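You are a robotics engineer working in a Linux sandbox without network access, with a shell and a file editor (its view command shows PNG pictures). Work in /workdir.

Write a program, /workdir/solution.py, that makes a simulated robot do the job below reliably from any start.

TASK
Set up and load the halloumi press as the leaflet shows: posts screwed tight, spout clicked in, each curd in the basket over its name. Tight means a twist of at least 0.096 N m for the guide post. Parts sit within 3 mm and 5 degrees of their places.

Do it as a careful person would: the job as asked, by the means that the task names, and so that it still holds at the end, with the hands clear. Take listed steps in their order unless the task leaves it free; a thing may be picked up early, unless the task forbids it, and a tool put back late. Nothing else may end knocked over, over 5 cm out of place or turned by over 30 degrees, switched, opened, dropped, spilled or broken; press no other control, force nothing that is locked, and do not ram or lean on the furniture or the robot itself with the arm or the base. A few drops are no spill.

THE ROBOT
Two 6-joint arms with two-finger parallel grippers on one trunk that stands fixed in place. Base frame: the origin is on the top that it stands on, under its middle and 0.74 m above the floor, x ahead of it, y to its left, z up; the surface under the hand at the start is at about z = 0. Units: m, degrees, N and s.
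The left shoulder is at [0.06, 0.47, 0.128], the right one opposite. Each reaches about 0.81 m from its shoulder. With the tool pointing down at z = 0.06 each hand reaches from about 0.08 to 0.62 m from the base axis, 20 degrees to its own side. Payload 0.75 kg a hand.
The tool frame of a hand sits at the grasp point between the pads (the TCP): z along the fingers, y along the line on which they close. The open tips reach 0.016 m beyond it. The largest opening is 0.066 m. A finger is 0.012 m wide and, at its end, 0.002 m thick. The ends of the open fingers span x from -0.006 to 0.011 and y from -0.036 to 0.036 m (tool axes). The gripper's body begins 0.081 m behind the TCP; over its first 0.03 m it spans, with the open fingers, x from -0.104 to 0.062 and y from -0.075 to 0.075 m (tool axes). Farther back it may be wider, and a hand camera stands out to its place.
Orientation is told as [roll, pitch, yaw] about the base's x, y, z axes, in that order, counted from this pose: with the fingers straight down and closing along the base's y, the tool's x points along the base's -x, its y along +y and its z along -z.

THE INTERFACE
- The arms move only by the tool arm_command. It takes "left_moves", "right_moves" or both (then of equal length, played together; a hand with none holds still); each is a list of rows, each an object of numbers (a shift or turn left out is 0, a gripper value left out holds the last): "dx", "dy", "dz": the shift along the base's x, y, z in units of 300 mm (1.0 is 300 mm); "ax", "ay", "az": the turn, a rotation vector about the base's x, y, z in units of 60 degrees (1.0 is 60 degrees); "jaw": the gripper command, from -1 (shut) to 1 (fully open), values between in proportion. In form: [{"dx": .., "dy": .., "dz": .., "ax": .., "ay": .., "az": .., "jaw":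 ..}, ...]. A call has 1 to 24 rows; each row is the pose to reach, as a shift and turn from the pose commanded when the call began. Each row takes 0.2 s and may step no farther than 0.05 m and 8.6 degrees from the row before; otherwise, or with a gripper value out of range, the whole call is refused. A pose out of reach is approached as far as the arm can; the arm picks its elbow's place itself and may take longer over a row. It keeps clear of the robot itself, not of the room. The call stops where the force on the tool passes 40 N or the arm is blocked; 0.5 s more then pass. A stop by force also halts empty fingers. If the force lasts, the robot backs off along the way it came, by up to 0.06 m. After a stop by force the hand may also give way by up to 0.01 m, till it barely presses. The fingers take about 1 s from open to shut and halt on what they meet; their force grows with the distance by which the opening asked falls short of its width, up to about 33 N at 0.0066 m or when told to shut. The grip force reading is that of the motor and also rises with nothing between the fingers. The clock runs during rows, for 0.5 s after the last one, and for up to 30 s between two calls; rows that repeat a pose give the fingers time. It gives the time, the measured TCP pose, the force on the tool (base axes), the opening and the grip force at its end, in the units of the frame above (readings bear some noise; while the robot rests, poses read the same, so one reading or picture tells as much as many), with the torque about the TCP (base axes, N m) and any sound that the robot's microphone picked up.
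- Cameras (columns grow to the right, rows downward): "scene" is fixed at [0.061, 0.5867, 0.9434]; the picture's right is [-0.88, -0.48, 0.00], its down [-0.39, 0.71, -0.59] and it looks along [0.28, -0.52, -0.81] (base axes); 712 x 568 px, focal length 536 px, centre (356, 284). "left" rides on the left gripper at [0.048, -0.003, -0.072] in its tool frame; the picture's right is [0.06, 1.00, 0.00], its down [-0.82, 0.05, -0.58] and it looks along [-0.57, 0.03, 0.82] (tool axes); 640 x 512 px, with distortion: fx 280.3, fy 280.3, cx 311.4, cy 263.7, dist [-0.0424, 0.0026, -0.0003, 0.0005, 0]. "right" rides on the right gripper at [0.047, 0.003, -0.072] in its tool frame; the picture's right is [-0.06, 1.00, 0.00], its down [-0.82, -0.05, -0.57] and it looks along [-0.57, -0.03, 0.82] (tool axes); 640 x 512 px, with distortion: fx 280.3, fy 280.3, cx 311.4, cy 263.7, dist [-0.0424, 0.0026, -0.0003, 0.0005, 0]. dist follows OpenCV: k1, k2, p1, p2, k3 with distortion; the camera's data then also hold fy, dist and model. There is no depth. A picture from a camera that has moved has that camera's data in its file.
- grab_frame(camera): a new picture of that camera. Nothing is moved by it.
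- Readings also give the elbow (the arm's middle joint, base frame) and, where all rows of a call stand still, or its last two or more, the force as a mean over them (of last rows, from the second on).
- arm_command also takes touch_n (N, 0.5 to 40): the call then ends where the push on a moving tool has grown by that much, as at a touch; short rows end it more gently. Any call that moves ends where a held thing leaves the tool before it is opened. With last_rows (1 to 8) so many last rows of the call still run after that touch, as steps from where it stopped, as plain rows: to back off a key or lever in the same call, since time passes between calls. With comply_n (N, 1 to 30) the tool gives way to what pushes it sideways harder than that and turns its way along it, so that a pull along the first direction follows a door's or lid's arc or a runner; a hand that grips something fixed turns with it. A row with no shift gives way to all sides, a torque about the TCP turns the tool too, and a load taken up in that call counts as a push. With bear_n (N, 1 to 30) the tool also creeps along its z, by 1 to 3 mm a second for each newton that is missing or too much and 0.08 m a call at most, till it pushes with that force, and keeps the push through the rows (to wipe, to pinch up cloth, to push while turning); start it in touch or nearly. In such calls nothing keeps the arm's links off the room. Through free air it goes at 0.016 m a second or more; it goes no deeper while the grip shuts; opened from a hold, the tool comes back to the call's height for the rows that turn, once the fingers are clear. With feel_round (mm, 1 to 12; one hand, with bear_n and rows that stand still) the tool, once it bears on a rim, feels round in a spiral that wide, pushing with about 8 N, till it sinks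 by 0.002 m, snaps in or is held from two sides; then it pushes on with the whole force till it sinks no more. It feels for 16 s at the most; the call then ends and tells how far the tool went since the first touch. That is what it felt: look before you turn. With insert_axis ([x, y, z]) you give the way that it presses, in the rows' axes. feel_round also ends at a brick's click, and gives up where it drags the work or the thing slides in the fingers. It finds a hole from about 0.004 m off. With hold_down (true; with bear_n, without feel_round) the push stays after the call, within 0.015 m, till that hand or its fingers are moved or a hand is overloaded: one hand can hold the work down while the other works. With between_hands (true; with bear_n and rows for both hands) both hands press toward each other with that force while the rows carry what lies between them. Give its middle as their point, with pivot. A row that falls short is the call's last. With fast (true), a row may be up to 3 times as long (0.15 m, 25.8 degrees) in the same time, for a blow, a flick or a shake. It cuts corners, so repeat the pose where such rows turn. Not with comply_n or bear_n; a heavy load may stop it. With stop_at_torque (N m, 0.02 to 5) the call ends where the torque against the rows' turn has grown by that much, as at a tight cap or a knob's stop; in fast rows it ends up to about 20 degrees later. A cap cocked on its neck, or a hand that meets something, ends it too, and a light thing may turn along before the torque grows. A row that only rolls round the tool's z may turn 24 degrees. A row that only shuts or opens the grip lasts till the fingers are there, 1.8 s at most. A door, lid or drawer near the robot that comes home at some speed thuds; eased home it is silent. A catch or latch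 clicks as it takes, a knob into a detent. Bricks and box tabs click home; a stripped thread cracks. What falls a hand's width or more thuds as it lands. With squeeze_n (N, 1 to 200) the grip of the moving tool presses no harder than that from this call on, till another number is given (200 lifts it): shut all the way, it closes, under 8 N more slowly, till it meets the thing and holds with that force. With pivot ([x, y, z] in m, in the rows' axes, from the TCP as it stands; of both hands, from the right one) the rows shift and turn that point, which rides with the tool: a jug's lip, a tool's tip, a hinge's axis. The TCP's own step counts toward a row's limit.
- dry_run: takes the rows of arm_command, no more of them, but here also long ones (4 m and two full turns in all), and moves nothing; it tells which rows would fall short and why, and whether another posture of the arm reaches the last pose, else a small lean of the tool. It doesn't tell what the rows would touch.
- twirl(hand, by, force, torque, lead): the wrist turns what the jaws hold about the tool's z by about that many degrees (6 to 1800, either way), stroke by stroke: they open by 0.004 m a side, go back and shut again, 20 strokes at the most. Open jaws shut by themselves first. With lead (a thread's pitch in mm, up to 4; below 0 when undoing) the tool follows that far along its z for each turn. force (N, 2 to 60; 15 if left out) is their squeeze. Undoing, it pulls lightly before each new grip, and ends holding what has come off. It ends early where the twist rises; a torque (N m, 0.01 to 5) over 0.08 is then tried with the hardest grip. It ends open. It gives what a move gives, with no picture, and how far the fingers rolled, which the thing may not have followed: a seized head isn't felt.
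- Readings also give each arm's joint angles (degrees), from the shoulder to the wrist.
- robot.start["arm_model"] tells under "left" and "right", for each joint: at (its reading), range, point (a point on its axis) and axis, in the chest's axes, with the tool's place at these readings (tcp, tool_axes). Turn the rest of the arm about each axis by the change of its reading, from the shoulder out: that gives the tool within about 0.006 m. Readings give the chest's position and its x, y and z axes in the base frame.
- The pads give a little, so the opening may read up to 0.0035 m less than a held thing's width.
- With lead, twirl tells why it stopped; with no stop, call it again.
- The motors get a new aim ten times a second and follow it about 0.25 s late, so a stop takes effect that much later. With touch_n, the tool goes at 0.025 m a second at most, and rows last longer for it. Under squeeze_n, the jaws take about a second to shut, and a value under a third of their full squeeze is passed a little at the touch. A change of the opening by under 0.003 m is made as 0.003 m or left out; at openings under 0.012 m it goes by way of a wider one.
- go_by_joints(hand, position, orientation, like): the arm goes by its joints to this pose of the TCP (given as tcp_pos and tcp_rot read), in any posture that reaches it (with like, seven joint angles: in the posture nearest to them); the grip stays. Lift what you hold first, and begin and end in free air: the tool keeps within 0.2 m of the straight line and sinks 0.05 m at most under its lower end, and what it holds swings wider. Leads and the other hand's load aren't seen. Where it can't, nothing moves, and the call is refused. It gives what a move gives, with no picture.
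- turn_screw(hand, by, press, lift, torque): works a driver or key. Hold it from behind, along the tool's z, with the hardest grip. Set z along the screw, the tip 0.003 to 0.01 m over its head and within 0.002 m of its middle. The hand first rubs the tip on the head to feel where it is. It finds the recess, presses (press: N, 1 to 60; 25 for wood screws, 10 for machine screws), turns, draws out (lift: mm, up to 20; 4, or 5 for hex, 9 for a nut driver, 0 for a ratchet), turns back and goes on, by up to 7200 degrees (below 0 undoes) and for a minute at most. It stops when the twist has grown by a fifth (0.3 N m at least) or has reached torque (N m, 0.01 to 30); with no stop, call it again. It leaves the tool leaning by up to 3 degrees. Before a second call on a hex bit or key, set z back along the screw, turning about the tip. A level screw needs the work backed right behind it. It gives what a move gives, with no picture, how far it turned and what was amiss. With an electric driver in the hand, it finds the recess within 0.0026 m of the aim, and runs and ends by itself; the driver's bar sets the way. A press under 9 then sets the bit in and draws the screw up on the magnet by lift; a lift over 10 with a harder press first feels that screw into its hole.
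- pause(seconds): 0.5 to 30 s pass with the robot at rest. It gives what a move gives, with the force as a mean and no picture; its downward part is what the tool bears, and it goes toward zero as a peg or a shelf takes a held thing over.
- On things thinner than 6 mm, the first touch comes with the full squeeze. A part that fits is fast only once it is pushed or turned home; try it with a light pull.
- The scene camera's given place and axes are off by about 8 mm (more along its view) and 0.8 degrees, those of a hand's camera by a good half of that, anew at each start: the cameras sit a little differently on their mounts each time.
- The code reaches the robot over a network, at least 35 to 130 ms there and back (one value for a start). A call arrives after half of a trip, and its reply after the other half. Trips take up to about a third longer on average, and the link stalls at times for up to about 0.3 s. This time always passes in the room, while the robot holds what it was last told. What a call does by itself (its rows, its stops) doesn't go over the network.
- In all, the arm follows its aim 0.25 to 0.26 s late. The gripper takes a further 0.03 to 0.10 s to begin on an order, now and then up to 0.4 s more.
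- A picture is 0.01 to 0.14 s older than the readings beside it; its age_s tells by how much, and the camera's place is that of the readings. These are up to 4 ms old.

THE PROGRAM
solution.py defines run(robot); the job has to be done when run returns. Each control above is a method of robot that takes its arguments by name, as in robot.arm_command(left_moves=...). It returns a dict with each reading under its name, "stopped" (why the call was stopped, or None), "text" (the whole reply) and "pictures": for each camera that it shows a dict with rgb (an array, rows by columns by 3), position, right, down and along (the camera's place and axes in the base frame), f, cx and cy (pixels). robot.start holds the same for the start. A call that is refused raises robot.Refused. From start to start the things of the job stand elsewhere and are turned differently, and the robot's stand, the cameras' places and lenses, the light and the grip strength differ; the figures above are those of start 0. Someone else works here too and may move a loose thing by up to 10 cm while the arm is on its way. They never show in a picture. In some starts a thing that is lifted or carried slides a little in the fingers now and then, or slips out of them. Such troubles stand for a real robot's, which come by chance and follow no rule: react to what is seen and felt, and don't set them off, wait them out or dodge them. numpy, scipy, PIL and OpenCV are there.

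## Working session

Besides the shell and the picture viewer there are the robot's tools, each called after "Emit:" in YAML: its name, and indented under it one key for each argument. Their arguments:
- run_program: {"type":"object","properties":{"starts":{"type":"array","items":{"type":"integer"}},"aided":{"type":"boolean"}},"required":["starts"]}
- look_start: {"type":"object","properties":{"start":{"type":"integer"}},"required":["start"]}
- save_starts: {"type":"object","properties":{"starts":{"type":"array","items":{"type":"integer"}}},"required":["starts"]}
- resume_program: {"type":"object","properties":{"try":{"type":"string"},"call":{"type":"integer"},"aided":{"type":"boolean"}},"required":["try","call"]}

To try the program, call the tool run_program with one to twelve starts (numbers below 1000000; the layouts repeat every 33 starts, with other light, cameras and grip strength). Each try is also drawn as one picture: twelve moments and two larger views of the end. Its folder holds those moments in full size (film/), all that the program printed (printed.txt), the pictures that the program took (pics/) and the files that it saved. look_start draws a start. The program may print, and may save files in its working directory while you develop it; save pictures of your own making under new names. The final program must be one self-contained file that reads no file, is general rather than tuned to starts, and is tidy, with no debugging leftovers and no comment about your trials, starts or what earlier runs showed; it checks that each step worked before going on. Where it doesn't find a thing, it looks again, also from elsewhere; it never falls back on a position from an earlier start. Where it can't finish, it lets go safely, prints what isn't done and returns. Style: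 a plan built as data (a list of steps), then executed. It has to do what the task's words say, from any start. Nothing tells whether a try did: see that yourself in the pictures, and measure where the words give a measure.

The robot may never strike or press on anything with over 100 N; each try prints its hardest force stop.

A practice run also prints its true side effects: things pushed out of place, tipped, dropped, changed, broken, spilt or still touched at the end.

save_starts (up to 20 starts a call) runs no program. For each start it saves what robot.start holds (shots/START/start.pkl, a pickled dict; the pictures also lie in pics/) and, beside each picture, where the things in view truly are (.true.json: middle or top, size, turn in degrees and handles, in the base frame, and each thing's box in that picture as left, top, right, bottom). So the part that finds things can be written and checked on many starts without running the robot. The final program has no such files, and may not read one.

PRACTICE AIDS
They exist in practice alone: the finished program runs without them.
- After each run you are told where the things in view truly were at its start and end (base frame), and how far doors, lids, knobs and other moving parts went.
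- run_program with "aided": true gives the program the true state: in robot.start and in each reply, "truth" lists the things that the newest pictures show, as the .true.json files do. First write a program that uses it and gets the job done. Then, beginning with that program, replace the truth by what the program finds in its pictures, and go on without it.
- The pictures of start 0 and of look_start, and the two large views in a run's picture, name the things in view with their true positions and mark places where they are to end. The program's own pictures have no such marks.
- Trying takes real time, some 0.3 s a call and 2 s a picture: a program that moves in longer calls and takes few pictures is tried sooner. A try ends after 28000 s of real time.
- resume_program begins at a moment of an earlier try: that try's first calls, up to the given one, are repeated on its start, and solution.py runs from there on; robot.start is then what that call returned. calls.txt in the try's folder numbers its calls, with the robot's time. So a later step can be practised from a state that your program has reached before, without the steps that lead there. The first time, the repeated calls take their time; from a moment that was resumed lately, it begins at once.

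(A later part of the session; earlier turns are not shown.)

```bash
cd /workdir && cat src/c_sight.py && cat t_aim2.py && cat x_dev.py && cat x_e1.py x_e2.py
```

```text
# ------------------------------------------------------- pictures and fitting

OPPONENT = np.array([[0.3, 0.5, 0.2], [1.2, -1.2, 0.0], [0.5, 0.5, -1.0]], np.float32)
TINT = np.array([[0.3, 0.5, 0.2], [1, -1, 0], [0, 1, -1]], np.float32)
NEAR_PLANE = 0.01


@dataclass(eq=False)
class Thing:
    kind: str
    pose: np.ndarray
    flavour: str = ""
    placed: bool = False
    lost: bool = False

    @property
    def shape(self):
        return SHAPES[self.kind]

    @property
    def centre(self):
        return apply(self.pose, self.shape.centre)

    @property
    def marks(self):
        """A few points spread over it."""
        return apply(self.pose, self.shape.skin[::40])

    @property
    def turns(self):
        """Whether a turn about the upright changes its look."""
        return self.kind in ("beam", "spout") or abs(self.pose[2, 2]) < 0.7

    @property
    def tipped(self):
        return bool(lean(self.pose) > 30 * DEG)


class Assembly:
    """The edges and triangles of things that move as one, in the frame of the first."""

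    def __init__(self, things):
        parts = [(thing.shape, inverse(things[0].pose) @ thing.pose) for thing in things]
        self.points = np.concatenate([apply(T, shape.points) for shape, T in parts])
        self.triangles = np.concatenate([apply(T, shape.triangles) for shape, T in parts])
        self.tangents = np.concatenate([shape.tangents @ T[:3, :3].T for shape, T in parts])
        self.normals = np.concatenate([shape.normals @ T[:3, :3].T for shape, T in parts])
        self.crease = np.concatenate([shape.crease for shape, _ in parts])
        self.rough = np.concatenate([shape.rough for shape, _ in parts])
        self.centre = things[0].shape.centre
        self.radius = norm(self.points - self.centre).max()


class View:
    """One picture of a hand's camera. Its place follows the arm's present calibration."""

    def __init__(self, arm, picture, told_pose):
        self.arm, self.told_pose, self.opening, self.rgb = arm, told_pose, arm.opening, picture["rgb"]
        self.focal = np.array([picture["f"], picture.get("fy", picture["f"])])
        self.centre = np.array([picture["cx"], picture["cy"]])
        self.dist = np.array(picture.get("dist", np.zeros(5)), float)
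        self.size = np.array(self.rgb.shape[1::-1])
        self.colour = cv2.GaussianBlur(self.rgb.astype(np.float32), (0, 0), 0.6) @ OPPONENT.T
        self.locate()

    def locate(self):
        self.reading = backward(self.arm.told_shoulder, self.told_pose @ inverse(self.arm.told_mount))
        self.stand_at(self.arm.tool_at(self.reading + self.arm.offsets))

    def stand_at(self, tool):
        self.tool, self.pose = tool, tool @ self.arm.mount
        self.eye = self.pose[:3, 3]

    def project(self, points):
        local = (points - self.eye) @ self.pose[:3, :3]
        flat = local[..., :2] / np.maximum(local[..., 2:], 1e-3)
        x, y = np.moveaxis(flat.clip(-2.2, 2.2), -1, 0)
        r = x * x + y * y
        k1, k2, p1, p2, k3 = self.dist
        gain = 1 + r * (k1 + r * (k2 + r * k3))
        return np.stack([x * gain + 2 * p1 * x * y + p2 * (r + 2 * x * x),
                         y * gain + 2 * p2 * x * y + p1 * (r + 2 * y * y)], -1) * self.focal + self.centre

    def undistort(self, pixels):
        K = np.array([[self.focal[0], 0, self.centre[0]], [0, self.focal[1], self.centre[1]], [0, 0, 1]])
        return cv2.undistortPoints(np.asarray(pixels, float).reshape(-1, 1, 2), K, self.dist)[:, 0]

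    def inside(self, pixels, border=4):
        return ((pixels > border) & (pixels < self.size - 1 - border)).all(-1)

    def sample(self, pixels, image=None):
        image = self.colour if image is None else image
        return cv2.remap(image, pixels.astype(np.float32), None, cv2.INTER_LINEAR, borderMode=cv2.BORDER_REPLICATE)

    def finger_poses(self):
        return {side: self.tool @ pose((0, side * self.opening / 2, 0)) for side in FINGERS}

    def clear_mask(self):
        """1 where the fingers don't cover the picture."""
        mask = np.ones(self.rgb.shape[:2], np.uint8)
        for side, T in self.finger_poses().items():
            for loft in FINGERS[side].lofts:
                cv2.fillConvexPoly(mask, cv2.convexHull(self.project(apply(T, loft)).astype(np.int32)), 0)
        return cv2.erode(mask, np.ones((7, 7), np.uint8))

    def shows(self, points):
        """The pixels of a grid of points, and whether each lies in the picture, clear of the fingers."""
        pixels = self.project(points)
        ahead = (points - self.eye) @ self.pose[:3, 2] > NEAR_PLANE
        return pixels, ahead & self.inside(pixels) & (self.sample(pixels, self.clear_mask()) > 0)

    def tint(self, pixels):
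        """Lightness, redness and yellowness, against those of the table top."""
        return np.log(self.sample(pixels, self.rgb).astype(np.float32) + 10) @ TINT.T - self.arm.table_tint

    def hidden(self, points, bodies):
        """Which points lie behind one of the bodies, given as (shape, pose)."""
        rays = points - self.eye
        reach = norm(rays)
        rays = rays / reach[:, None]
        hidden = np.zeros(len(points), bool)
        for shape, T in bodies:
            middle = apply(T, shape.centre) - self.eye
            along = (rays @ middle).clip(0, reach)
            near = np.flatnonzero(norm(middle - rays * along[:, None]) < shape.radius)
            if len(near):
                corners = apply(T, shape.triangles) - self.eye
                sides = np.cross(corners, np.roll(corners, -1, 1))
                volume = (sides[:, 0] * corners[:, 2]).sum(1)
                sides, volume = sides[volume < 0], volume[volume < 0]
                share = (rays[near] @ sides.reshape(-1, 3).T).reshape(len(near), -1, 3)
                hit = (share <= 0).all(2) & (share.sum(2) * (reach[near, None] - MM) < volume)
                hidden[near] |= hit.any(1)
        return hidden

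    def outline(self, shape, T, others=(), most=400):
        """Indices of the shape's edge samples that this picture should show."""
        facing = np.einsum("nkd,nd->nk", shape.normals, apply(inverse(T), self.eye) - shape.points) > 0
        index = np.flatnonzero((facing[:, 0] != facing[:, 1]) | (shape.crease & facing.any(1)))
        points = apply(T, shape.points[index])
        index = index[self.inside(self.project(points)) & ((points - self.eye) @ self.pose[:3, 2] > NEAR_PLANE)]
        index = index[::1 + len(index) // (2 * most)]
        bodies = [(shape, T), *[(FINGERS[s], F) for s, F in self.finger_poses().items()],
                  *[(other.shape, other.pose) for other in others]]
        return index[~self.hidden(apply(T, shape.points[index]), bodies)]

    def across(self, points, tangents):
        """Pixels of edge samples, the edges' normals there, and pixels moved along these per metre."""
        pixels = self.project(points)
        slopes = np.stack([self.project(points + 1e-4 * axis) - pixels for axis in np.eye(3)], -1) / 1e-4
        normals = unit(np.einsum("nkd,nd->nk", slopes, tangents))[:, ::-1] * [1, -1]
        return pixels, normals, np.einsum("nk,nkd->nd", normals, slopes)

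    def edge_strength(self, pixels, normals, reach):
        """Edge contrast, in 0..1, at half-pixel steps from -reach to reach across each edge."""
        steps = np.arange(-2 * reach - 2, 2 * reach + 3) / 2
        line = pixels[:, None] + normals[:, None] * steps[:, None]
        along = normals[:, None, ::-1] * [1.2, -1.2]
        profile = (self.sample(line - along) + self.sample(line) + self.sample(line + along)) / 3
        slope = norm(profile[:, 3:-1] - profile[:, 1:-3]) / (profile[:, 2:-2, 0] + 30)
        return slope / (slope + 0.06)

    def find_edges(self, pixels, normals, reach):
        """The offset of the nearest clear edge across each sample, and its contrast."""
        strength = self.edge_strength(pixels, normals, reach)
        left, mid, right = strength[:, :-2], strength[:, 1:-1], strength[:, 2:]
        offsets = np.arange(1 - 2 * reach, 2 * reach) / 2
        merit = ((mid >= left) & (mid > right)) * mid ** 2 * np.exp(-(offsets / reach) ** 2)
        pick = np.arange(len(pixels)), merit.argmax(1)
        fine = (left - right)[pick] / np.minimum(4 * (left - 2 * mid + right)[pick], -1e-6)
        return offsets[pick[1]] + fine.clip(-0.25, 0.25), mid[pick] * (merit[pick] > 0)


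def lattice(play, radius, most=6000):
    """Evenly spaced twists from minus to plus each column of play, and the step between them at that radius."""
    sizes, step = norm(play[:3].T) + radius * norm(play[3:].T), 0.8 * MM
    while np.prod(2 * np.rint(sizes / step) + 1) > most:
        step *= 1.1
    steps = [np.arange(-n, n + 1) / max(n, 1) for n in np.rint(sizes / step)]
    return np.stack(np.meshgrid(*steps), -1).reshape(-1, 6) @ play.T, step


def search(shape, T, views, play, others):
    """The nudge of T, within the play, that lays the most edges on edges in the pictures."""
    twists, step = lattice(play, 0.6 * shape.radius)
    scores = np.zeros(len(twists))
    for view in views:
        index = view.outline(shape, T, others, 120)
        if len(index) < 10:
            continue
        points = apply(T, shape.points[index])
        pixels, normals, slopes = view.across(points, shape.tangents[index] @ T[:3, :3].T)
        moves = twists @ np.c_[slopes, np.cross(points - T[:3, 3], slopes)].T
        reach = int(min(np.abs(moves).max(), 60)) + 2
        width = 1 + 2 * int(np.median(norm(slopes) * (step / 2 + shape.rough[index])))
        strength = cv2.blur(cv2.dilate(view.edge_strength(pixels, normals, reach), np.ones((1, width))), (width + 2, 1))
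        steps = np.rint(2 * (moves + reach)).astype(int).clip(0, 4 * reach)
        scores += strength[np.arange(len(index)), steps].sum(1)
    return nudged(T, twists[scores.argmax()])


def refine(shape, T, views, prior, doubt, others):
    """Least-squares fit of the pose to the pictures' edges, starting from T.

    The columns of doubt are the twists by which the prior pose may be off.
    Gives the pose and the share of the expected edges that were found there.
    """
    stiffness = np.linalg.inv(doubt @ doubt.T + 1e-12 * np.eye(6))
    for round_, reach in enumerate((4, 3, 2, 2)):
        if round_ % 2 == 0:
            outlines = [view.outline(shape, T, others) for view in views]
        if sum(map(len, outlines)) < 15:
            return T, 0.0
        samples = []
        for view, index in zip(views, outlines):
            if len(index):
                points = apply(T, shape.points[index])
                pixels, normals, slopes = view.across(points, shape.tangents[index] @ T[:3, :3].T)
                stray = shape.rough[index] * norm(slopes)
                samples.append((np.c_[slopes, np.cross(points - T[:3, 3], slopes)], stray,
                                *view.find_edges(pixels, normals, reach + round(np.median(stray)))))
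        rows, stray, offsets, contrast = map(np.concatenate, zip(*samples))
        step, error = np.zeros(6), twist_between(T, prior)
        for _ in range(4):
            miss = offsets - rows @ step
            weight = contrast ** 2 / (1 + 4 * stray ** 2) / (1 + (miss / (0.3 * reach + 2 * stray)) ** 2) ** 2
            step = np.linalg.solve((rows.T * weight) @ rows + stiffness,
                                   (rows.T * weight) @ offsets + stiffness @ error)
        T = nudged(T, step)
        found = float(np.mean((np.abs(miss) < np.hypot(1, 1.5 * stray)) * np.clip(contrast / 0.4, 0, 1) ** 2))
    return T, found


def best_fit(shape, T, views, doubt, plays, others):
    """The fit within the doubt round T, or one within a wider play where that comes out clearly better."""
    best = refine(shape, T, views, T, doubt, others)
    for play in plays:
        wider = refine(shape, search(shape, T, views, play, others), views, T, np.c_[doubt, play / 3], others)
        if wider[1] > best[1] + 0.04:
            best = wider
    return best


def spread_of(x=0.0, y=0.0, z=0.0, roll=0.0, pitch=0.0, yaw=0.0, axes=np.eye(3), pivot=np.zeros(3)):
    """Twists, as columns, of so many millimetres along the axes and degrees about them, round the pivot."""
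    twists = np.block([[axes, np.cross(pivot, axes.T).T], [np.zeros((3, 3)), axes]])
    return twists * np.r_[np.array([x, y, z]) * MM, np.array([roll, pitch, yaw]) * DEG]


from t_aim import *
def telling(v,T,others):
    sh=SHAPES['board']; idx=v.outline(sh,T,others)
    if len(idx)==0: return 0,0
    sl=unit(v.across(apply(T,sh.points[idx]),sh.tangents[idx]@T[:3,:3].T)[2])
    return len(idx),np.linalg.eigvalsh(sl.T@sl)[0]
if __name__=='__main__':
  from collections import defaultdict
  R=defaultdict(list)
  for r in sorted(glob.glob(sys.argv[1])):
    run=r.split('/')[-1]; A,V=unpack(pickle.load(open(r+'/survey.pkl','rb'))); F=fits(run); log=open(r+'/log.txt').read().split('\n')
    num=lambda l:int(l[1:l.index(']')]) if l.startswith('[') and l[1].isdigit() and ' ' not in l[:l.index(']')] else -1
    for i,x in enumerate(F):
        if x['caller']=='aim' and F[i-2]['caller']!='aim':
            k=F[i-1]['kind']; v=mkview(V,x['views'][0]); n,s=telling(v,x['T'],[Thing(k,T) for k,T in x['others']])
            tries=1
            while i+2*tries<len(F) and F[i+2*tries]['caller']=='aim': tries+=1
            pl=[l for l in log if 'PLACE '+k in l and num(l)>x['n']]
            e=np.hypot(*map(float,re.search(r'\[\s*(\S+)\s+(\S+)',pl[0][pl[0].index('PLACE'):]).groups())) if pl else -1
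            R[k].append((s,n,tries,e,run[9:],x['n']))
  for k,L in R.items():
    L.sort(); print(k,len(L))
    if k in('post','spout','beam'): print('  ',*['%.1f/%d:t%d'%l[:3] for l in L])
    else:
        for part in np.array_split(np.array([l[:4] for l in L]),4): print('   score %.1f-%.1f n %.0f tries %.2f err median %.2f max %.2f'%(part[0,0],part[-1,0],part[:,1].mean(),part[:,2].mean(),np.median(part[:,3]),part[:,3].max()))
# ---- dev harness
import pickle, os, re, time, copy, traceback
np.set_printoptions(precision=1,suppress=True,linewidth=190)
START=int(re.search(r'start(\d+)',os.getcwd()).group(1)) if 'start' in os.getcwd() else -1
RUN=os.path.basename(os.getcwd())
S6=np.repeat([1e3,1/DEG],3)
class Counted:
    def __init__(s,robot,n=0): s.__dict__.update(r=robot,n=n,start=robot.start,Refused=robot.Refused)
    def __getattr__(s,k):
        f=getattr(s.r,k)
        def g(*a,**kw):
            s.__dict__['n']+=1; return f(*a,**kw)
        return g
ROBOT=None
def say(*a):
    with open('log.txt','a') as f: print('[%d]'%ROBOT.n,*a,file=f)
def shout(*a): say(*a); print('[%d]'%ROBOT.n,*a,flush=True)
def armstate(a): return {k:v for k,v in a.__dict__.items() if k not in('robot','reply','cargo')}
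def save(shop,label=''):
    os.makedirs('/workdir/state',exist_ok=True)
    d=dict(arms=[armstate(a) for a in shop.arms],things=[dict(t.__dict__) for t in shop.things],extra=dict(names=shop.names,carried=None,busy=None),parts={PLAN.index(k):shop.things.index(v) for k,v in shop.parts.items()},seated=[PLAN.index(k) for k in shop.seated])
    pickle.dump(d,open(f'/workdir/state/{RUN}_{ROBOT.n}.pkl','wb')); say('SAVED',label)
def restore(robot,run,n):
    global ROBOT
    ROBOT=Counted(robot,n); d=pickle.load(open(f'/workdir/state/{run}_{n}.pkl','rb'))
    shop=Workshop.__new__(Workshop); shop.arms=[]; shop.__dict__.update(d['extra'])
    for s in d['arms']:
        a=Arm.__new__(Arm); a.__dict__.update(s); a.cargo=None; a.robot=ROBOT; a.read(robot.start); shop.arms.append(a)
    shop.things=[Thing(**t) for t in d['things']]; shop.parts={PLAN[k]:shop.things[v] for k,v in d['parts'].items()}
    shop.seated={PLAN[k] for k in d['seated']}
    return shop
def fresh(robot):
    global ROBOT
    ROBOT=Counted(robot); return Workshop(ROBOT)
def overlay(v,items,name,others=()):
    P=[v.project(apply(T,s.points[v.outline(s,T,others)])) for s,T in items]
    A=np.vstack(P) if sum(map(len,P)) else np.array([[320,256.]])
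    half=int(np.clip(np.ptp(A,axis=0).max()/2+35,90,256)); c=(A.min(0)+A.max(0))/2
    x0=int(np.clip(c[0]-half,0,640-2*half)); y0=int(np.clip(c[1]-half,0,512-2*half)); scale=260/half
    im=cv2.resize(v.rgb[y0:y0+2*half,x0:x0+2*half,::-1],(520,520),interpolation=cv2.INTER_CUBIC)
    for p in P:
        for u in (p-[x0,y0]+.5)*scale-.5: cv2.circle(im,(int(round(u[0]*8)),int(round(u[1]*8))),5,(255,255,0),-1,cv2.LINE_AA,3)
    os.makedirs('ov',exist_ok=True); cv2.imwrite(f'ov/{name}.jpg',cv2.rotate(im,cv2.ROTATE_180))
_look=Arm.look
def look(a):
    v=_look(a); v.call=ROBOT.n; return v
Arm.look=look
_best=best_fit
def best_fit(shape,T,views,doubt,plays,others):
    U,found=_best(shape,T,views,doubt,plays,others)
    kind=([k for k,s in SHAPES.items() if s is shape]+['board'])[0]; st=traceback.extract_stack()
    caller=[f.name for f in st[:-1] if f.name not in('refit','board_shift','<genexpr>','<listcomp>')][-1]
    d=twist_between(T,U); A=views[0].tool[:3,:3] if caller=='fit_in_hand' else np.eye(3)
    c=shape.centre if kind!='board' else apply(inverse(T),np.mean([v.tool[:3,3] for v in views],0))
    say('   ',caller,kind,'found %.2f'%found,'moved',np.r_[(apply(U,c)-apply(T,c))@A,d[3:]@A]*S6)
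    with open('fits.pkl','ab') as f: pickle.dump(dict(n=ROBOT.n,caller=caller,kind=kind,T=T,U=U,found=found,doubt=doubt,plays=plays,views=[dict(call=v.call,hand=v.arm.hand,tool=v.tool,pose=v.pose,opening=v.opening) for v in views],others=[(o.kind,o.pose) for o in others]),f)
    for i,v in enumerate(views[-2:]): overlay(v,[(shape,U)],'%04d_%s_%s%s'%(ROBOT.n,kind,caller,'_%d'%v.call if caller in('measure','find_again','locate_board') else ''),others)
    return U,found
def state(a): return 'w %.1f f %.1f F %s M %s'%(a.opening*1e3,a.reply[a.hand+'_finger_force'],np.array(a.reply[a.hand+'_wrist_force']),a.reply[a.hand+'_moment'])
_send=Arm.send
def send(a,c,**o):
    try: _send(a,c,**o)
    finally:
        for line in a.reply['text'].split('\n'):
            if line.strip() and not re.match('time:|(left|right)(_| joints allow)|chest |stops so far',line): say('   !!',line[:200])
Arm.send=send
_balk=Arm.balk
def balk(a,reason): say('   BALK',a.hand,reason,'q',a.q/DEG,'tcp',a.tool[:3,3]*1e3,state(a)); _balk(a,reason)
Arm.balk=balk
_grip=Arm.grip
def peek(a,kind,U,label):
    v=a.look(); T,f=_best(SHAPES[kind],U,[v],spread_of(1.5,1.5,.3,.5,.5,.1),[spread_of(3,3)],[])
    say('    peek',label,kind,'%.2f'%f,twist_between(U,T)*S6,state(a)); overlay(v,[(SHAPES[kind],U)],'%04d_%s_%s'%(ROBOT.n,kind,label)); return T
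_let_go=Hands.let_go
PEEK=None
def let_go(s):
    global PEEK
    a=s.busy[0]; t=a.cargo
    PEEK=(t.kind,t.pose) if t is not None and t.kind in('curd','follower') and a.holding else None
    try: _let_go(s)
    finally:
        if PEEK: peek(a,*PEEK,'away')
        PEEK=None
Hands.let_go=let_go
def grip(a,o,*s,**k):
    if PEEK: peek(a,*PEEK,'held')
    _grip(a,o,*s,**k)
    if PEEK: peek(a,*PEEK,'open')
    if o==0: say('    grip',state(a))
Arm.grip=grip
_settle=Arm.settle
def settle(a,T,tip,*r,**k):
    m0=a.miss(T,tip); n=ROBOT.n; TRACE.clear()
    try: _settle(a,T,tip,*r,**k)
    finally: say('    settle',m0[:3]*1e3,'->',a.miss(T,tip)*S6,'in',ROBOT.n-n,*(['trace',np.array(TRACE)[:,:3].ravel()*1e3] if len(TRACE)>4 else []))
Arm.settle=settle
_lower=Hands.lower
def lower(s,a,T,way,foot,end,arc):
    n=ROBOT.n; TRACE.clear(); g=_lower(s,a,T,way,foot,end,arc); say('    lower to %.0f: %.1f'%(end*1e3,g*1e3),'lateral',np.array(TRACE)[:,:2].ravel()*1e3 if TRACE else '','z',np.array(TRACE)[:,2]*1e3 if TRACE else '','rot',a.miss(T,foot)[3:]/DEG,state(a)); return g
TRACE=[]; _inch=Arm.inch
def inch(a,T,tip,arc,free=True): _inch(a,T,tip,arc,free); TRACE.append(a.miss(T,tip))
Arm.inch=inch
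Hands.lower=lower
def describe(t,leg): say(t.kind,t.flavour,t.centre*1e3,leg.arm.hand,'tilt %.0f/%.0f'%(lean(-t.pose@leg.grasp.tool)/DEG,lean(-leg.target@leg.grasp.tool)/DEG),'pinch',apply(leg.grasp.tool,leg.grasp.pinch)*1e3,'cost %.1f'%leg.cost,'->',leg.target[:3,3]*1e3,'final' if leg.final else '')
def dump(arms,views,name,**more):
    A={a.hand:armstate(a) for a in arms}
    V=[{**v.__dict__,'arm':v.arm.hand,'colour':None,'rgb':cv2.imencode('.png',v.rgb)[1]} for v in views]
    pickle.dump(dict(arms=A,views=V,**more),open(name,'wb'))
_calibrate=calibrate
def calibrate(arms,views):
    e=_calibrate(arms,views); say('calibrated %.2f'%e); dump(arms,views,'survey.pkl'); return e
_take=Hands.take
def take(s,t,leg): describe(t,leg); _take(s,t,leg)
Hands.take=take
_drive=Arm.drive
def drive(a,T,free=True,relax=True):
    q0,c0,f0=a.q,a.command,a.friction
    _drive(a,T,free,relax)
    with open('drives.pkl','ab') as f: pickle.dump(dict(n=ROBOT.n,hand=a.hand,q0=q0,c0=c0,T=T[-2:],rows=len(T),q1=a.q,c1=a.command,f=f0,free=free,relax=relax,load=a.load,offsets=a.offsets,caller=traceback.extract_stack()[-2].name),f)
    if not relax: say('    stroke Mz %.2f'%a.twist,'w %.1f'%(a.opening*1e3),'off',a.miss(a.tool_at(T[-1]),STROKE_PINCH)[:3]*1e3)
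    elif a.load<0: say('    press',a.load,a.miss(a.tool_at(T[-1]),STROKE_PINCH)*S6,state(a))
Arm.drive=drive
_merit=merit_of
def merit_of(t,found,views,others):
    m=_merit(t,found,views,others)
    if traceback.extract_stack()[-2].name=='refit': say('      merit %.2f'%m)
    return m
_measure=Workshop.measure
def measure(s,step,count):
    r=_measure(s,step,count); t=s.parts[step]; m=inverse(step.place(s.board))@t.pose
    say('    PLACE',t.kind,np.r_[apply(m,t.shape.centre)-t.shape.centre,turn_of(m[:3,:3])]*S6,'misfit %.2f'%r,'board',s.board.pose[:2,3]*1e3,'%.2f'%(heading(s.board.pose)/DEG)); return r
Workshop.measure=measure
_fit=Workshop.fit
def fit(s,step,tol):
    try: _fit(s,step,tol)
    except Trouble as e: shout('TROUBLE step',PLAN.index(step),e); raise
Workshop.fit=fit
for _n in ('free_hands','locate_board','find_again','set_down','stand_down','make_room'):
    def _w(s,*a,_f=getattr(Workshop,_n),_n=_n):
        say('  --',_n,*[t.kind for t in a if hasattr(t,'kind')])
        try: _f(s,*a)
        except Trouble as e: shout('  FAILED',_n,e); raise
    setattr(Workshop,_n,_w)
def work(shop,steps):
    try:
        for i in steps:
            step=PLAN[i]; say('=== STEP',i,step.kind,'friction',*[np.round(a.friction/DEG,2).tolist() for a in shop.arms]); save(shop)
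            shop.complete(step)
        save(shop); shout('DONE')
    except (Trouble,Defeat) as e: shout('GIVEN UP',i,e)
    finally: shop.stand_down()
def run(robot):
    shop=fresh(robot); shop.survey(); shop.read_names(); say(shop.names,[(t.flavour,t.lost) for t in shop.all_of('curd')])
    work(shop,range(len(PLAN)))
# dev: full runs with truth log; in some starts the harness itself drops things on the way
import random
DROPS={1:[0,1,2,3,4,5],2:[0,2,3,4,5,6],3:[1,2,3,4,7],4:[8,10,12,13,16,17],6:[9,11,14,15,16,18]}.get(START%33,[])*(START<66)
STEPS=range(len(PLAN)) if not DROPS else range(4,len(PLAN)) if min(DROPS)>=8 else sorted(DROPS)
RND=random.Random(START); NOW=[None]
_go=Table.go
def go(s,arm,goal):
    if not(arm.cargo and NOW[0] in DROPS): return _go(s,arm,goal)
    DROPS.remove(NOW[0]); P=np.vstack(route(arm,goal,s.relief(arm.cargo))); arm.follow(P[:max(3,int(len(P)*RND.uniform(.2,1)))])
    shout('DROP',arm.cargo.kind,arm.cargo.centre*1e3,'lean %.0f'%(lean(arm.cargo.pose)/DEG)); arm.grip(WIDEST); arm.balk('the held thing left the tool')
Table.go=go
_stray=find_stray
def find_stray(t,views,known,middle,reach):
    f,m=_stray(t,views,known,middle,reach); say('    stray',t.kind,'reach %.2f merit %.2f'%(reach,m),f.centre*1e3,'lean %.0f'%(lean(f.pose)/DEG))
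    for v in nearest_views(views,f.centre,1): overlay(v,[(f.shape,f.pose)],'%04d_%s_stray_%d'%(ROBOT.n,t.kind,v.call),known)
    dump([v.arm for v in views],views,'stray_%04d.pkl'%ROBOT.n,thing=dict(t.__dict__),known=[dict(k.__dict__) for k in known],middle=middle,reach=reach)
    return f,m
class Logged:
    def __init__(s,r): s.__dict__.update(r=r,start=r.start,Refused=r.Refused)
    def __getattr__(s,k):
        f=getattr(s.r,k)
        def g(*a,**kw):
            out=f(*a,**kw)
            if out.get('truth'):
                with open('truth.pkl','ab') as o: pickle.dump((ROBOT.n,NOW[0],out['truth']),o)
            return out
        return g
def run(robot):
    shop=fresh(Logged(robot)); shop.survey(); shop.read_names(); say(shop.names,[(t.flavour,t.lost) for t in shop.all_of('curd')])
    test=bool(DROPS)
    try:
        for i in STEPS:
            NOW[0]=i; say('=== STEP',i,PLAN[i].kind); save(shop)
            try: shop.complete(PLAN[i])
            except (Trouble,Defeat) as e:
                shout('GIVEN UP',i,e)
                if not test: return
                shop.stand_down()
                if i>=8: return
                for t in [t for t in shop.things if t.lost]: t.lost=False; shop.parts[PLAN[i]]=t
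        NOW[0]=19; save(shop); shout('DONE')
        if not test:
            for i in (12,13,14,15,8,11,2,3): say('FINAL',i,'%.2f'%shop.measure(PLAN[i],2))
    finally: shop.stand_down()
```

```bash
cd /workdir && cp -r src src_034 && cat t_aim.py && cat t_kin.py && cat lg.sh && cat ed.py && . ./lg.sh && lg 034_start83 271 420 | cut -c1-200 | head -70
```

```text
from dv import *
import sys,re
def fits(run):
    F=[]; f=open(f'runs/{run}/fits.pkl','rb')
    while True:
        try: F.append(pickle.load(f))
        except EOFError: return F
def mkview(V0,d):
    v=View.__new__(View); v.__dict__.update([x for x in V0 if x.arm.hand==d['hand']][0].__dict__); v.tool,v.pose,v.opening=d['tool'],d['pose'],d['opening']; v.eye=v.pose[:3,3]; return v
def information(v,T,others,foot):
    sh=SHAPES['board']; idx=v.outline(sh,T,others)
    if len(idx)==0: return 0,np.zeros(2)
    P=apply(T,sh.points[idx]); _,_,sl=v.across(P,sh.tangents[idx]@T[:3,:3].T)
    H=sl.T@sl*1e-6+np.eye(3)/1.5**2*.25
    C=np.linalg.inv(H)*.25
    return len(idx),np.sqrt(np.linalg.eigvalsh(C[:2,:2]))
if __name__=='__main__':
  for r in sorted(glob.glob(sys.argv[1])):
    run=r.split('/')[-1]; A,V=unpack(pickle.load(open(r+'/survey.pkl','rb'))); F=fits(run); log=open(r+'/log.txt').read().split('\n'); out=[]; last=None
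    for i,x in enumerate(F):
        if x['caller']=='aim' and F[i-1]['kind'] in sys.argv[2:]:
            v=mkview(V,x['views'][0]); n,s=information(v,x['T'],[Thing(k,T) for k,T in x['others']],None)
            low=[l for l in log if 'lower to 0' in l and int(l[1:l.index(']')])>x['n']]
            h=float(re.search(r'lower to 0: (\S+)',low[0]).group(1)) if low else -99
            out.append('%s%d n%d s%.2f h%.1f|'%(F[i-1]['kind'][0],x['n'],n,s[1],h))
    print(run[4:],*out[:9])
# offline kinematic dry run of the whole plan: perfect moves, perfect sight
from dv import *
import sys, traceback
class R: pass
def send(a,c,**o):
    c=np.array(c); a.calls[0]+=1
    assert len(c)<=23,len(c)
    a.command=c[-1]; a.clicked=True; a.reply={'stopped':None,'text':'snap',a.hand+'_moment':[0,0,0.3*(a.jaw==0)]}
def drive(a,t,free=True,relax=True):
    send(a,list(t)+[t[-1]]*4*relax); a.reading=t[-1]-a.offsets
    if a.cargo: a.cargo.pose=a.tool@a.held
    if not within_limits(t,5.5*DEG): LOG.append('LIMIT %s'%np.round(t[np.argmax(strain(t))]/DEG))
def grip(a,o,**k): a.jaw=min(o,WIDEST); a.opening=a.jaw if o>0 else .017
Arm.send,Arm.drive,Arm.grip,Arm.look=send,drive,grip,lambda a:types.SimpleNamespace(stand_at=lambda T:0,tool=np.eye(4))
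Table.refit=lambda s,t,v,*a,**k:True
Table.board_shift=lambda s,*a,**k:np.eye(4)
Workshop.fit_in_hand=lambda *a:None
Workshop.close_on=lambda s,a,t,w:(a.grip(0),setattr(a,'opening',w))
_take=Workshop.take
def take(s,t,leg):
    LOG.append('%s%d/%d(%.0f)'%(leg.arm.hand[0].upper(),lean(-t.pose@leg.grasp.tool)/DEG+.5,lean(-leg.target@leg.grasp.tool)/DEG+.5,leg.cost)+('' if leg.final else '>[%.2f %.2f]>'%tuple(leg.target[:2,3]))); _take(s,t,leg)
Workshop.take=take
_bs=best_stroke
def bs(*a):
    arm,S=_bs(*a); LOG.append('screw%s%d/%d'%(arm.hand[0].upper(),lean(-S[0])/DEG+.5,5*len(S)-5)); return arm,S
core.best_stroke=bs
K={'plain curd':'plain','mint curd':'mint','chilli curd':'chilli'}
def setup(st):
    A,V=load(st); del V
    s=Workshop.__new__(Workshop); s.arms=list(A.values()); s.parts={}; s.seated=set(); s.carried=s.busy=None
    s.names=dict(zip(RING_Y,('plain','mint','plain','chilli'))); calls=[0]
    for a in s.arms: a.calls=calls; a.cargo=None; a.shunned=[]; a.clicked=False; a.friction=FRICTION; a.load=0; a.jaw=a.opening=WIDEST; a.reading=stance(a,*PARKED)-a.offsets
    s.things=[Thing(k,T) for k,T in pickle.load(open(f'v/things{st}.pkl','rb'))]
    TR=[t for t in truth(st) if t['name'] in K]; left=['plain','plain','mint','chilli']
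    for t in s.all_of('curd'):
        for x in TR:
            if norm(np.array(x['centre'])[:2]-t.centre[:2])<.02 and not t.flavour: t.flavour=K[x['name']]; left.remove(t.flavour)
    for t in s.all_of('curd'):
        if not t.flavour: t.flavour=left.pop()
    return s
if __name__=='__main__':
  for st in map(int,sys.argv[1:]):
    SHOP=s=setup(st); t0=time.time(); out=[]; LOG=[]
    for step in PLAN:
        LOG.clear()
        try: s.fit(step,.75)
        except (Trouble,Defeat) as e:
            LOG.append('FAIL<%s @%s>'%(e,'/'.join(f.name for f in traceback.extract_tb(e.__traceback__)[2:5])))
            t=s.parts[step]; s.seated.add(step)
            t.pose=step.place(s.board); t.placed=True; s.carried=s.busy=None
            for a in s.arms: a.reading=stance(a,*PARKED)-a.offsets; a.jaw=a.opening=WIDEST; a.cargo=None
        txt=step.kind[:4]+':'+''.join(LOG)
        if 'FAIL' in txt or 'LIMIT' in txt or step.kind in('post','beam','spout') or any('(%d)'%c in txt for c in range(13,99)): out.append(txt)
    print(st,'%.0fs'%(time.time()-t0),s.arms[0].calls,*out,flush=True)
lg () 
{ 
    awk -v a=$2 -v b=$3 '{n=substr($1,2)+0; if(n>=a&&n<=b)print}' runs/$1/log.txt | awk '{$1=$1};1' | cut -c1-230
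}
def sub(p,a,b):
    p='/workdir/src/'+[f for f in __import__('os').listdir('/workdir/src') if f.startswith(p)][0] if len(p)==1 else p
    s=open(p).read(); assert s.count(a)==1,(p,a,s.count(a)); open(p,'w').write(s.replace(a,b))
def between(p,a,b,new):
    p='/workdir/src/'+[f for f in __import__('os').listdir('/workdir/src') if f.startswith(p)][0] if len(p)==1 else p
    s=open(p).read(); assert s.count(a)==1,(p,a,s.count(a)); i=s.index(a); j=s.index(b,i); open(p,'w').write(s[:i]+new+s[j:])
[271] measure board found 0.79 moved [ 1.1 0.9 0.7 -0.1 0. -0.1]
[271] measure board found 0.81 moved [-0.4 -0.2 -0.8 -0.1 0.1 0.1]
[271] measure board found 0.85 moved [ 0.3 0.2 -0.1 -0. 0. -0.1]
[271] measure post found 0.93 moved [ 0.2 0.2 -0. -0.1 -0. -0. ]
[271] merit 0.88
[271] PLACE post [ 0.1 0.2 -0. -0.1 -0. -0. ] misfit 0.07 board [500.2 44.1] -4.11
[271] === STEP 1 post
[271] SAVED
[271] post [ 605.3 -424.6 12.8] right tilt 28/66 pinch [ 0. 0. 45.] cost 7.6 -> [ 488.9 -112.5 88.2] final
[277] sight post found 0.96 moved [-0.7 0.3 2.1 0. 0. 0.1]
[277] merit 1.08
[278] settle [ 0.2 -0.4 -0.4] -> [ 0.2 -0.4 -0.4 0. 0.1 -0.3] in 0
[279] sight post found 0.98 moved [-0.4 -0.3 -0.2 0. 0. -0. ]
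[279] merit 1.06
[280] settle [-0.1 0.3 -1.4] -> [-0.1 0.3 -1.4 0. 0.1 -0. ] in 0
[281] grip w 16.8 f 33.1 F [-3.8 -0.1 -0.6] M [0.06, -0.07, 0.03]
[283] fit_in_hand post found 0.96 moved [ 0.2 0.2 0.1 0.1 -0.1 0.3]
[288] fit_in_hand post found 0.89 moved [-0.5 0.4 0. -0. -0.1 -0. ]
[288] aim board found 0.86 moved [-0.4 -0.2 -0.1 -0. 0. 0. ]
[290] settle [ -0.1 -0.2 -11.7] -> [ 0. -0.5 0.7 -0.2 -0.3 0. ] in 2
[292] lower to 0: 10.5 lateral [-0.5 -0.4 -0.4 -0.4] z [-1.1 -5.1] rot [-0. -0. 0.2] w 16.8 f 32.8 F [-1.5 -0.2 1.4] M [-0.01, 0.09, -0.07]
[294] fit_in_hand post found 0.88 moved [-0.2 -0.3 0.2 -0. -0.1 -0. ]
[294] aim board found 0.82 moved [-0.4 -0.1 -0.1 -0. 0. 0. ]
[298] settle [-0.4 -0.7 -9. ] -> [ 0.1 -0.3 1. -0.1 -0.2 -0.2] in 4
[300] lower to 0: 10.4 lateral [-0.4 -0.3 -0.6 -0.5] z [-1.5 -5.3] rot [-0.1 0.6 0.3] w 16.8 f 33.0 F [-0.9 -3.6 -0.9] M [0.02, -0.06, -0.03]
[302] fit_in_hand post found 0.86 moved [-0.3 0.1 0.1 -0. -0.1 -0. ]
[302] aim board found 0.83 moved [-0.4 0.4 -0.1 0. 0. 0. ]
[303] settle [ 0.5 1.5 -9.5] -> [-0. 0.3 0.3 0.1 0.1 -0. ] in 1
[306] lower to 0: 10.0 lateral [ 0.5 -0. -0.3 0. -0.4 -0. ] z [-0.3 -4.3 -8.3] rot [0.1 0.8 0.4] w 16.8 f 32.9 F [-0.9 -2.7 1.5] M [0.06, 0.08, 0.07]
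[308] fit_in_hand post found 0.88 moved [ 0.1 -0.1 0.3 -0. -0.1 -0.1]
[308] aim board found 0.85 moved [-0.4 -0.1 -0.1 -0. 0. 0. ]
[312] settle [-0.8 -1.8 -9.6] -> [-0.6 -0. -0.9 -0. 0.2 0. ] in 4
[318] lower to 0: 9.8 lateral [ 0.4 0.3 -0.6 -0.7 -0.4 -0.5 -0.7 -0.6 -0.7 -0.7 -0.8 -0.6] z [ 1.1 -2.9 -2.9 -6.9 -6.9 -6.9] rot [0.2 0.5 0.5] w 16.8 f 32.8 F [-0.5 -1.5 1.3] M [-0.04, -0.08, -0.1]
[320] fit_in_hand post found 0.90 moved [-0.1 0.1 0.1 -0. -0.1 -0.1]
[320] aim board found 0.75 moved [-0.5 0.1 -0.1 0. 0. 0. ]
[322] settle [ 1.3 0.1 -9.8] -> [-0. 0.3 0.4 0.3 0.1 -0. ] in 2
[327] lower to 0: 10.0 lateral [ 0.7 0.8 0.2 -0.3 -0.7 -0.2 -0.8 -0.4 -0.9 -0.1] z [-0.8 -0.4 -4.5 -8.5 -8.4] rot [0.4 0.7 0.4] w 16.8 f 33.2 F [1.4 5.3 3. ] M [-0.16, -0.03, -0.1]
[329] fit_in_hand post found 0.89 moved [ 0. -0.3 0.2 -0. -0.1 -0. ]
[329] aim board found 0.77 moved [-0.3 0. -0.1 0. 0. 0. ]
[330] settle [-2. 1.5 -9.7] -> [-0.1 0.3 -0.5 -0. 0.1 -0. ] in 1
[335] lower to 0: 10.1 lateral [ 0.4 0.9 -0.5 -0.8 0.1 0.2 -0.6 -0.7 -0.6 -0.5] z [-0.2 -0.4 -0. -3.7 -7.6] rot [-0.1 0.6 0.2] w 16.8 f 33.2 F [-0.4 -1.8 2.3] M [-0.11, -0.05, -0.07]
[336] TROUBLE step 1 the post doesn't go down into its place
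[336] -- free_hands
[336] -- set_down post
[341] fit_in_hand post found 0.95 moved [ 0.7 -0.2 -0.5 -0. 0.2 -0.1]
[342] settle [ 1.5 -0.1 -9.1] -> [ 0.3 1.1 0.8 0. -0.2 -0.1] in 1
[345] lower to 0: -0.1 lateral [-1.6 -0.1 -0.6 0.6 0.2 0.3] z [-0.8 -1.4 0.1] rot [-0.2 -0.7 -0.1] w 16.8 f 33.0 F [-2.6 0. -1.1] M [0.0, -0.09, -0.01]
[348] -- locate_board
[362] locate_board board found 0.68 moved [-0.6 -0.7 -0.9 0. 0. 0.1]
[362] locate_board board found 0.68 moved [ 0. -0. -0. 0. 0. -0.]
[362] post [ 604. -424.9 15.4] right tilt 27/66 pinch [ 0. 0. 45.] cost 7.5 -> [ 488.5 -113.3 87.3] final
[365] sight post found 0.37 moved [-3.4 -4.6 -1.2 -0. -0. -3.1]
[365] merit 0.40
[365] TROUBLE step 1 the post isn't where it was
[365] -- free_hands
[365] -- locate_board
[379] locate_board board found 0.69 moved [-0.2 0.3 0. 0. 0. -0. ]
[379] locate_board board found 0.69 moved [ 0. -0. -0. 0. 0. -0.]
[379] -- find_again post
[395] stray post reach 0.20 merit 0.95 [ 601.5 -432.6 14.5] lean 94
[411] stray post reach 0.10 merit 0.90 [ 600.2 -433.2 14.4] lean 93
[411] post [ 600.2 -433.2 14.4] right tilt 34/60 pinch [ 0. 0. 45.] cost 7.5 -> [ 488.2 -112.9 87.3] final
[415] sight post found 0.94 moved [ 0.9 0.7 0.9 0. 0. -0. ]
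[415] merit 1.05
[417] settle [0.9 0.4 0.8] -> [ 0. 0.1 0.3 -0. 0.2 0. ] in 1
[418] sight post found 0.96 moved [-0.2 -0.1 -0.6 -0. -0. 0. ]
[418] merit 1.03
[420] settle [ 0.9 0.1 -1.6] -> [-0.5 0. 0.1 0.1 0.4 0.2] in 1
```

```bash
cd /workdir && cat src/b_shapes.py && cat t_right.py
```

```text
# --------------------------------------------------------------------- shapes
# A shape is a list of lofts: stacks of closed rings of points, in millimetres.

def lathe(profile, x=0.0, y=0.0, sides=32):
    """A round body from (radius, height) pairs, bottom first and up the outside."""
    a = np.arange(sides) * 2 * np.pi / sides
    return np.array([np.c_[x + r * np.cos(a), y + r * np.sin(a), np.full(sides, z)] for r, z in profile])


def solid(*rings):
    """A convex body between anticlockwise rings, closed at both ends."""
    rings = np.array(rings, float)
    ends = [np.broadcast_to(ring.mean(0), ring.shape) for ring in (rings[0], rings[-1])]
    return np.array([ends[0], *rings, ends[1]])


def prism(outline, z0, z1):
    return solid(*[[(x, y, z) for x, y in outline] for z in (z0, z1)])


def box(x0, x1, y0, y1, z0, z1, chamfer=0):
    levels = [(chamfer, z0), (0, z0 + chamfer), (0, z1 - chamfer), (chamfer, z1)] if chamfer else [(0, z0), (0, z1)]
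    return solid(*[[(x0 + c, y0 + c, z), (x1 - c, y0 + c, z), (x1 - c, y1 - c, z), (x0 + c, y1 - c, z)] for c, z in levels])


def hoop(inner, outer, z0, z1, x=0.0, y=0.0):
    return lathe([(outer, z0), (outer, z1), (inner, z1), (inner, z0)], x, y, 24)


def mirrored(loft):
    return loft[:, ::-1] * [1, -1, 1]


class Shape:
    """Triangles (what it hides), edge samples (what it looks like) and skin points (what it touches).
    The true edges may stray from the samples by its roughness."""

    def __init__(self, lofts, step=2.0, grain=3.0, rough=0.15):
        self.lofts = [rings.reshape(-1, 3) * MM for rings in lofts]
        triangles, edges = [], []
        for rings in lofts:
            ahead = np.roll(rings, -1, 1)
            a, b, c, d = rings[:-1], ahead[:-1], ahead[1:], rings[1:]
            normal = unit(np.cross(c - a, d - b))
            triangles += [np.stack([a, b, c], 2), np.stack([a, c, d], 2)]
            padded = np.concatenate([-normal[:1], normal, -normal[-1:]])
            edges.append(np.stack([rings, ahead, padded[:-1], padded[1:]], 2).reshape(-1, 4, 3))
            walls = slice(int(np.ptp(rings[0], axis=0).max() == 0),
                          len(a) - int(np.ptp(rings[-1], axis=0).max() == 0))
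            edges.append(np.stack([a, d, np.roll(normal, 1, 1), normal], 2)[walls].reshape(-1, 4, 3))
        triangles = np.concatenate([t.reshape(-1, 3, 3) for t in triangles])
        area = norm(np.cross(triangles[:, 1] - triangles[:, 0], triangles[:, 2] - triangles[:, 0])) / 2
        self.triangles = triangles[area > 1e-6] * MM

        edges = np.concatenate(edges)
        count = np.ceil(norm(edges[:, 1] - edges[:, 0]) / step).astype(int)
        share = np.concatenate([(np.arange(n) + 0.5) / max(n, 1) for n in count])[:, None]
        edges = np.repeat(edges, count, 0)
        self.points = (edges[:, 0] * (1 - share) + edges[:, 1] * share) * MM
        self.tangents = unit(edges[:, 1] - edges[:, 0])
        self.normals = edges[:, 2:]
        self.crease = (self.normals[:, 0] * self.normals[:, 1]).sum(1) < 0.7
        self.rough = np.full(len(edges), rough * MM)

        rng = np.random.default_rng(0)
        chosen = rng.choice(len(area), int(6 * area.sum() / grain ** 2), p=area / area.sum())
        skin = np.einsum("nk,nkd->nd", rng.dirichlet([1, 1, 1], len(chosen)), triangles[chosen])
        skin = np.vstack([self.points[self.crease] / MM, skin])
        self.skin = skin[np.unique(np.floor(skin / grain), axis=0, return_index=True)[1]] * MM
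        corners = self.triangles.reshape(-1, 3)
        self.centre = (corners.min(0) + corners.max(0)) / 2
        self.radius = norm(corners - self.centre).max()


# The board's frame: origin on the table under the middle of its top, x away from the names.
DECK = 86
FRONT = -50
DECK_HALF = np.array([50, 180]) * MM
RING_Y = (99, 33, -33, -99)
NAME_Y = {99: 99, 33: 42}
STUD_Y = 157
STUD_TOP = 95.5
CUP_SEAT = (-105, 0, 8.7)
CRADLE_SEAT = (FRONT - 0.6, 0, 66.5)
PEG_Y = 66
PEG_TOP = 55
BEAM_TOP = 16
POST_LENGTH, POST_WIDTH = 125, 18
CURD_HEIGHT = 44
BASKET_FLOOR = 3.7
FOLLOWER_HEIGHT = 30
SLATE_TOP = 5.3

SPOUT_FLOOR = prism([(0, -11.8), (21.5, -11.8), (49.7, -7), (49.7, 7), (21.5, 11.8), (0, 11.8)], 0, 2.5)
SPOUT_WALLS = [box(0, 21.5, 9.3, 11.8, 2.5, 16), prism([(21.5, 9.3), (49.7, 4.3), (49.7, 7), (21.5, 11.9)], 2.5, 10.7)]
BOARD_SIDES = [box(-60, 60, 130, 160, 0, 61, 1.5), box(-70, FRONT, 13, 16.4, 66.5, 71.5),
               lathe([(3.7, DECK), (3.7, STUD_TOP), (0, STUD_TOP)], 0, STUD_Y, 16)]
SHAPES = {
    "board": Shape([box(FRONT, -FRONT, -180, 180, 61, DECK, 2), box(-139, -39.5, -34, 34, 0, 7.5),
                    box(-39.5, -8.5, -130, 130, 0, 7), box(-70, FRONT, -16.4, 16.4, 59, 66.5),
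                    hoop(24.1, 28.1, 7.5, 13.5, CUP_SEAT[0]), *[hoop(27, 31.7, DECK, 91, 0, y) for y in RING_Y],
                    *BOARD_SIDES, *map(mirrored, BOARD_SIDES)], step=3),
    "beam": Shape([box(-18, 18, -176, 176, 0, BEAM_TOP, 0.6),
                   *[lathe([(10, BEAM_TOP), (10, BEAM_TOP - 0.5)], 0, y, 24) for y in (-STUD_Y, STUD_Y)],
                   *[lathe([(6, BEAM_TOP), (6, 50), (3.7, PEG_TOP), (0, PEG_TOP)], 0, y, 16) for y in (-PEG_Y, PEG_Y)]]),
    "post": Shape([lathe([(0, 0), (15.5, 0), (15.5, 12), (9, 12), (9, 115), (6, POST_LENGTH), (0, POST_LENGTH)])]),
    "cup": Shape([lathe([(0, 0), (22.8, 0), (26.2, 46), (23, 46), (20.7, 5), (20, 3.6), (18.6, 3), (0, 3)])], rough=0.3),
    "spout": Shape([SPOUT_FLOOR, *SPOUT_WALLS, *map(mirrored, SPOUT_WALLS)], step=1.5, grain=2),
    "basket": Shape([lathe([(0, 0), (24.9, 0), (29, 35.8), (26.1, 35.8), (22.9, 6), (22.2, 4.4), (20.7, BASKET_FLOOR),
                            (0, BASKET_FLOOR)])], rough=0.6),
    "curd": Shape([lathe([(0, 0), (18, 0), (19.4, 0.4), (20.4, 1.4), (20.9, 2.8), (24.3, 41.5), (24, 42.8), (23.1, 43.7),
                          (21.8, CURD_HEIGHT), (0, CURD_HEIGHT)])]),
    "follower": Shape([lathe([(0, 0), (22.65, 0), (23.45, 0.8), (23.45, 7.2), (22.65, 8), (8.8, 8), (8.8, 29.5),
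                              (8.3, FOLLOWER_HEIGHT), (0, FOLLOWER_HEIGHT)])]),
    "weight": Shape([lathe([(6.5, 0), (24.8, 0), (24.8, 29.8), (6.5, 29.8), (6.5, 0)])]),
    "leaflet": Shape([solid([(0, -210, 4), (3, -210, 4), (3, 210, 4), (0, 210, 4)],
                            [(148, -210, 266), (151, -210, 266), (151, 210, 266), (148, 210, 266)]),
                      box(3, 160, -210, 210, 0, 4)], step=6, grain=6),
    "slate": Shape([box(-165, 165, -33.6, 33.6, 0, SLATE_TOP)], step=4, grain=4),
}

# The robot's own bases and pole; one finger in the tool's axes, its gripping face at y = 0; the gripper's body.
FIXTURES = Shape([*[lathe([(103, 0), (103, 170), (0, 170)], 60, y) for y in (-470, 470)],
                  lathe([(58, 0), (58, 45), (40, 45), (40, 110), (30, 110), (30, 700), (0, 700)], -18)], step=5, grain=5)
FINGER_BLADE = solid([(-28, 5, -56), (22, 5, -56), (22, 28.5, -56), (-28, 28.5, -56)],
                     [(-25, 4, -42), (21.5, 4, -42), (21.5, 28, -42), (-25, 28, -42)],
                     [(-2, 0, 15.4), (7, 0, 17.9), (7, 2, 17.9), (-2, 2, 15.4)])
FINGER_ROOT = box(-20, 27, 7, 29, -76, -42)
FINGERS = {1: Shape([FINGER_BLADE, FINGER_ROOT], step=4, grain=5),
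           -1: Shape([mirrored(FINGER_BLADE), mirrored(FINGER_ROOT)], step=4, grain=5)}
GRIPPER_BODY = Shape([box(-22, 22, -76, 76, -100, -76), box(-108, -30, -25, 25, -130, -81), box(26, 64, -9, 9, -93, -70),
                      lathe([(0, -220), (48, -220), (48, -135), (32, -104)], sides=12)], step=8, grain=12)


# offline: can a tipped thing be brought to its place?
import t_kin
from t_kin import *
rng=np.random.default_rng(int(sys.argv[1]))
t_kin.LOG=LOG=[]
for kind in sys.argv[2:]:
    t0=time.time(); G=grasps_of(kind,True); print(kind,'groups',[(g[0].hold.point,len(g)) for g in G],'%.0fs'%(time.time()-t0),flush=True)
    for ri,rest in enumerate(RESTS[kind]):
        if np.allclose(rest,LOOKS[kind].rest): continue
        out=[]
        for trial in range(4):
            st=int(rng.integers(33)); s=setup(st); step=[p for p in PLAN if p.kind==kind][int(rng.integers(LOOKS[kind].count))]
            t=s.all_of(kind)[0]; rel=s.relief(t)
            while True:
                T=pose((rng.uniform(.12,.55),rng.uniform(-.35,.35),0),about_z(rng.uniform(0,7)))@rest
                if rel.room(apply(T,t.shape.skin[::5])[None]*[1,1,0]+8*MM*UP)[0]>=3: break
            t.pose=T; LOG.clear(); t0=time.time()
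            try: s.carry_to(t,step.place(s.board),False); r='ok'
            except Trouble as e: r='FAIL %s'%e
            out.append('   st%d (%.2f %.2f) %s %s %.0fs'%(st,*T[:2,3],''.join(LOG),r,time.time()-t0))
        print(' rest',ri,'lean %.0f'%(lean(rest)/DEG)); print('\n'.join(out),flush=True)
```

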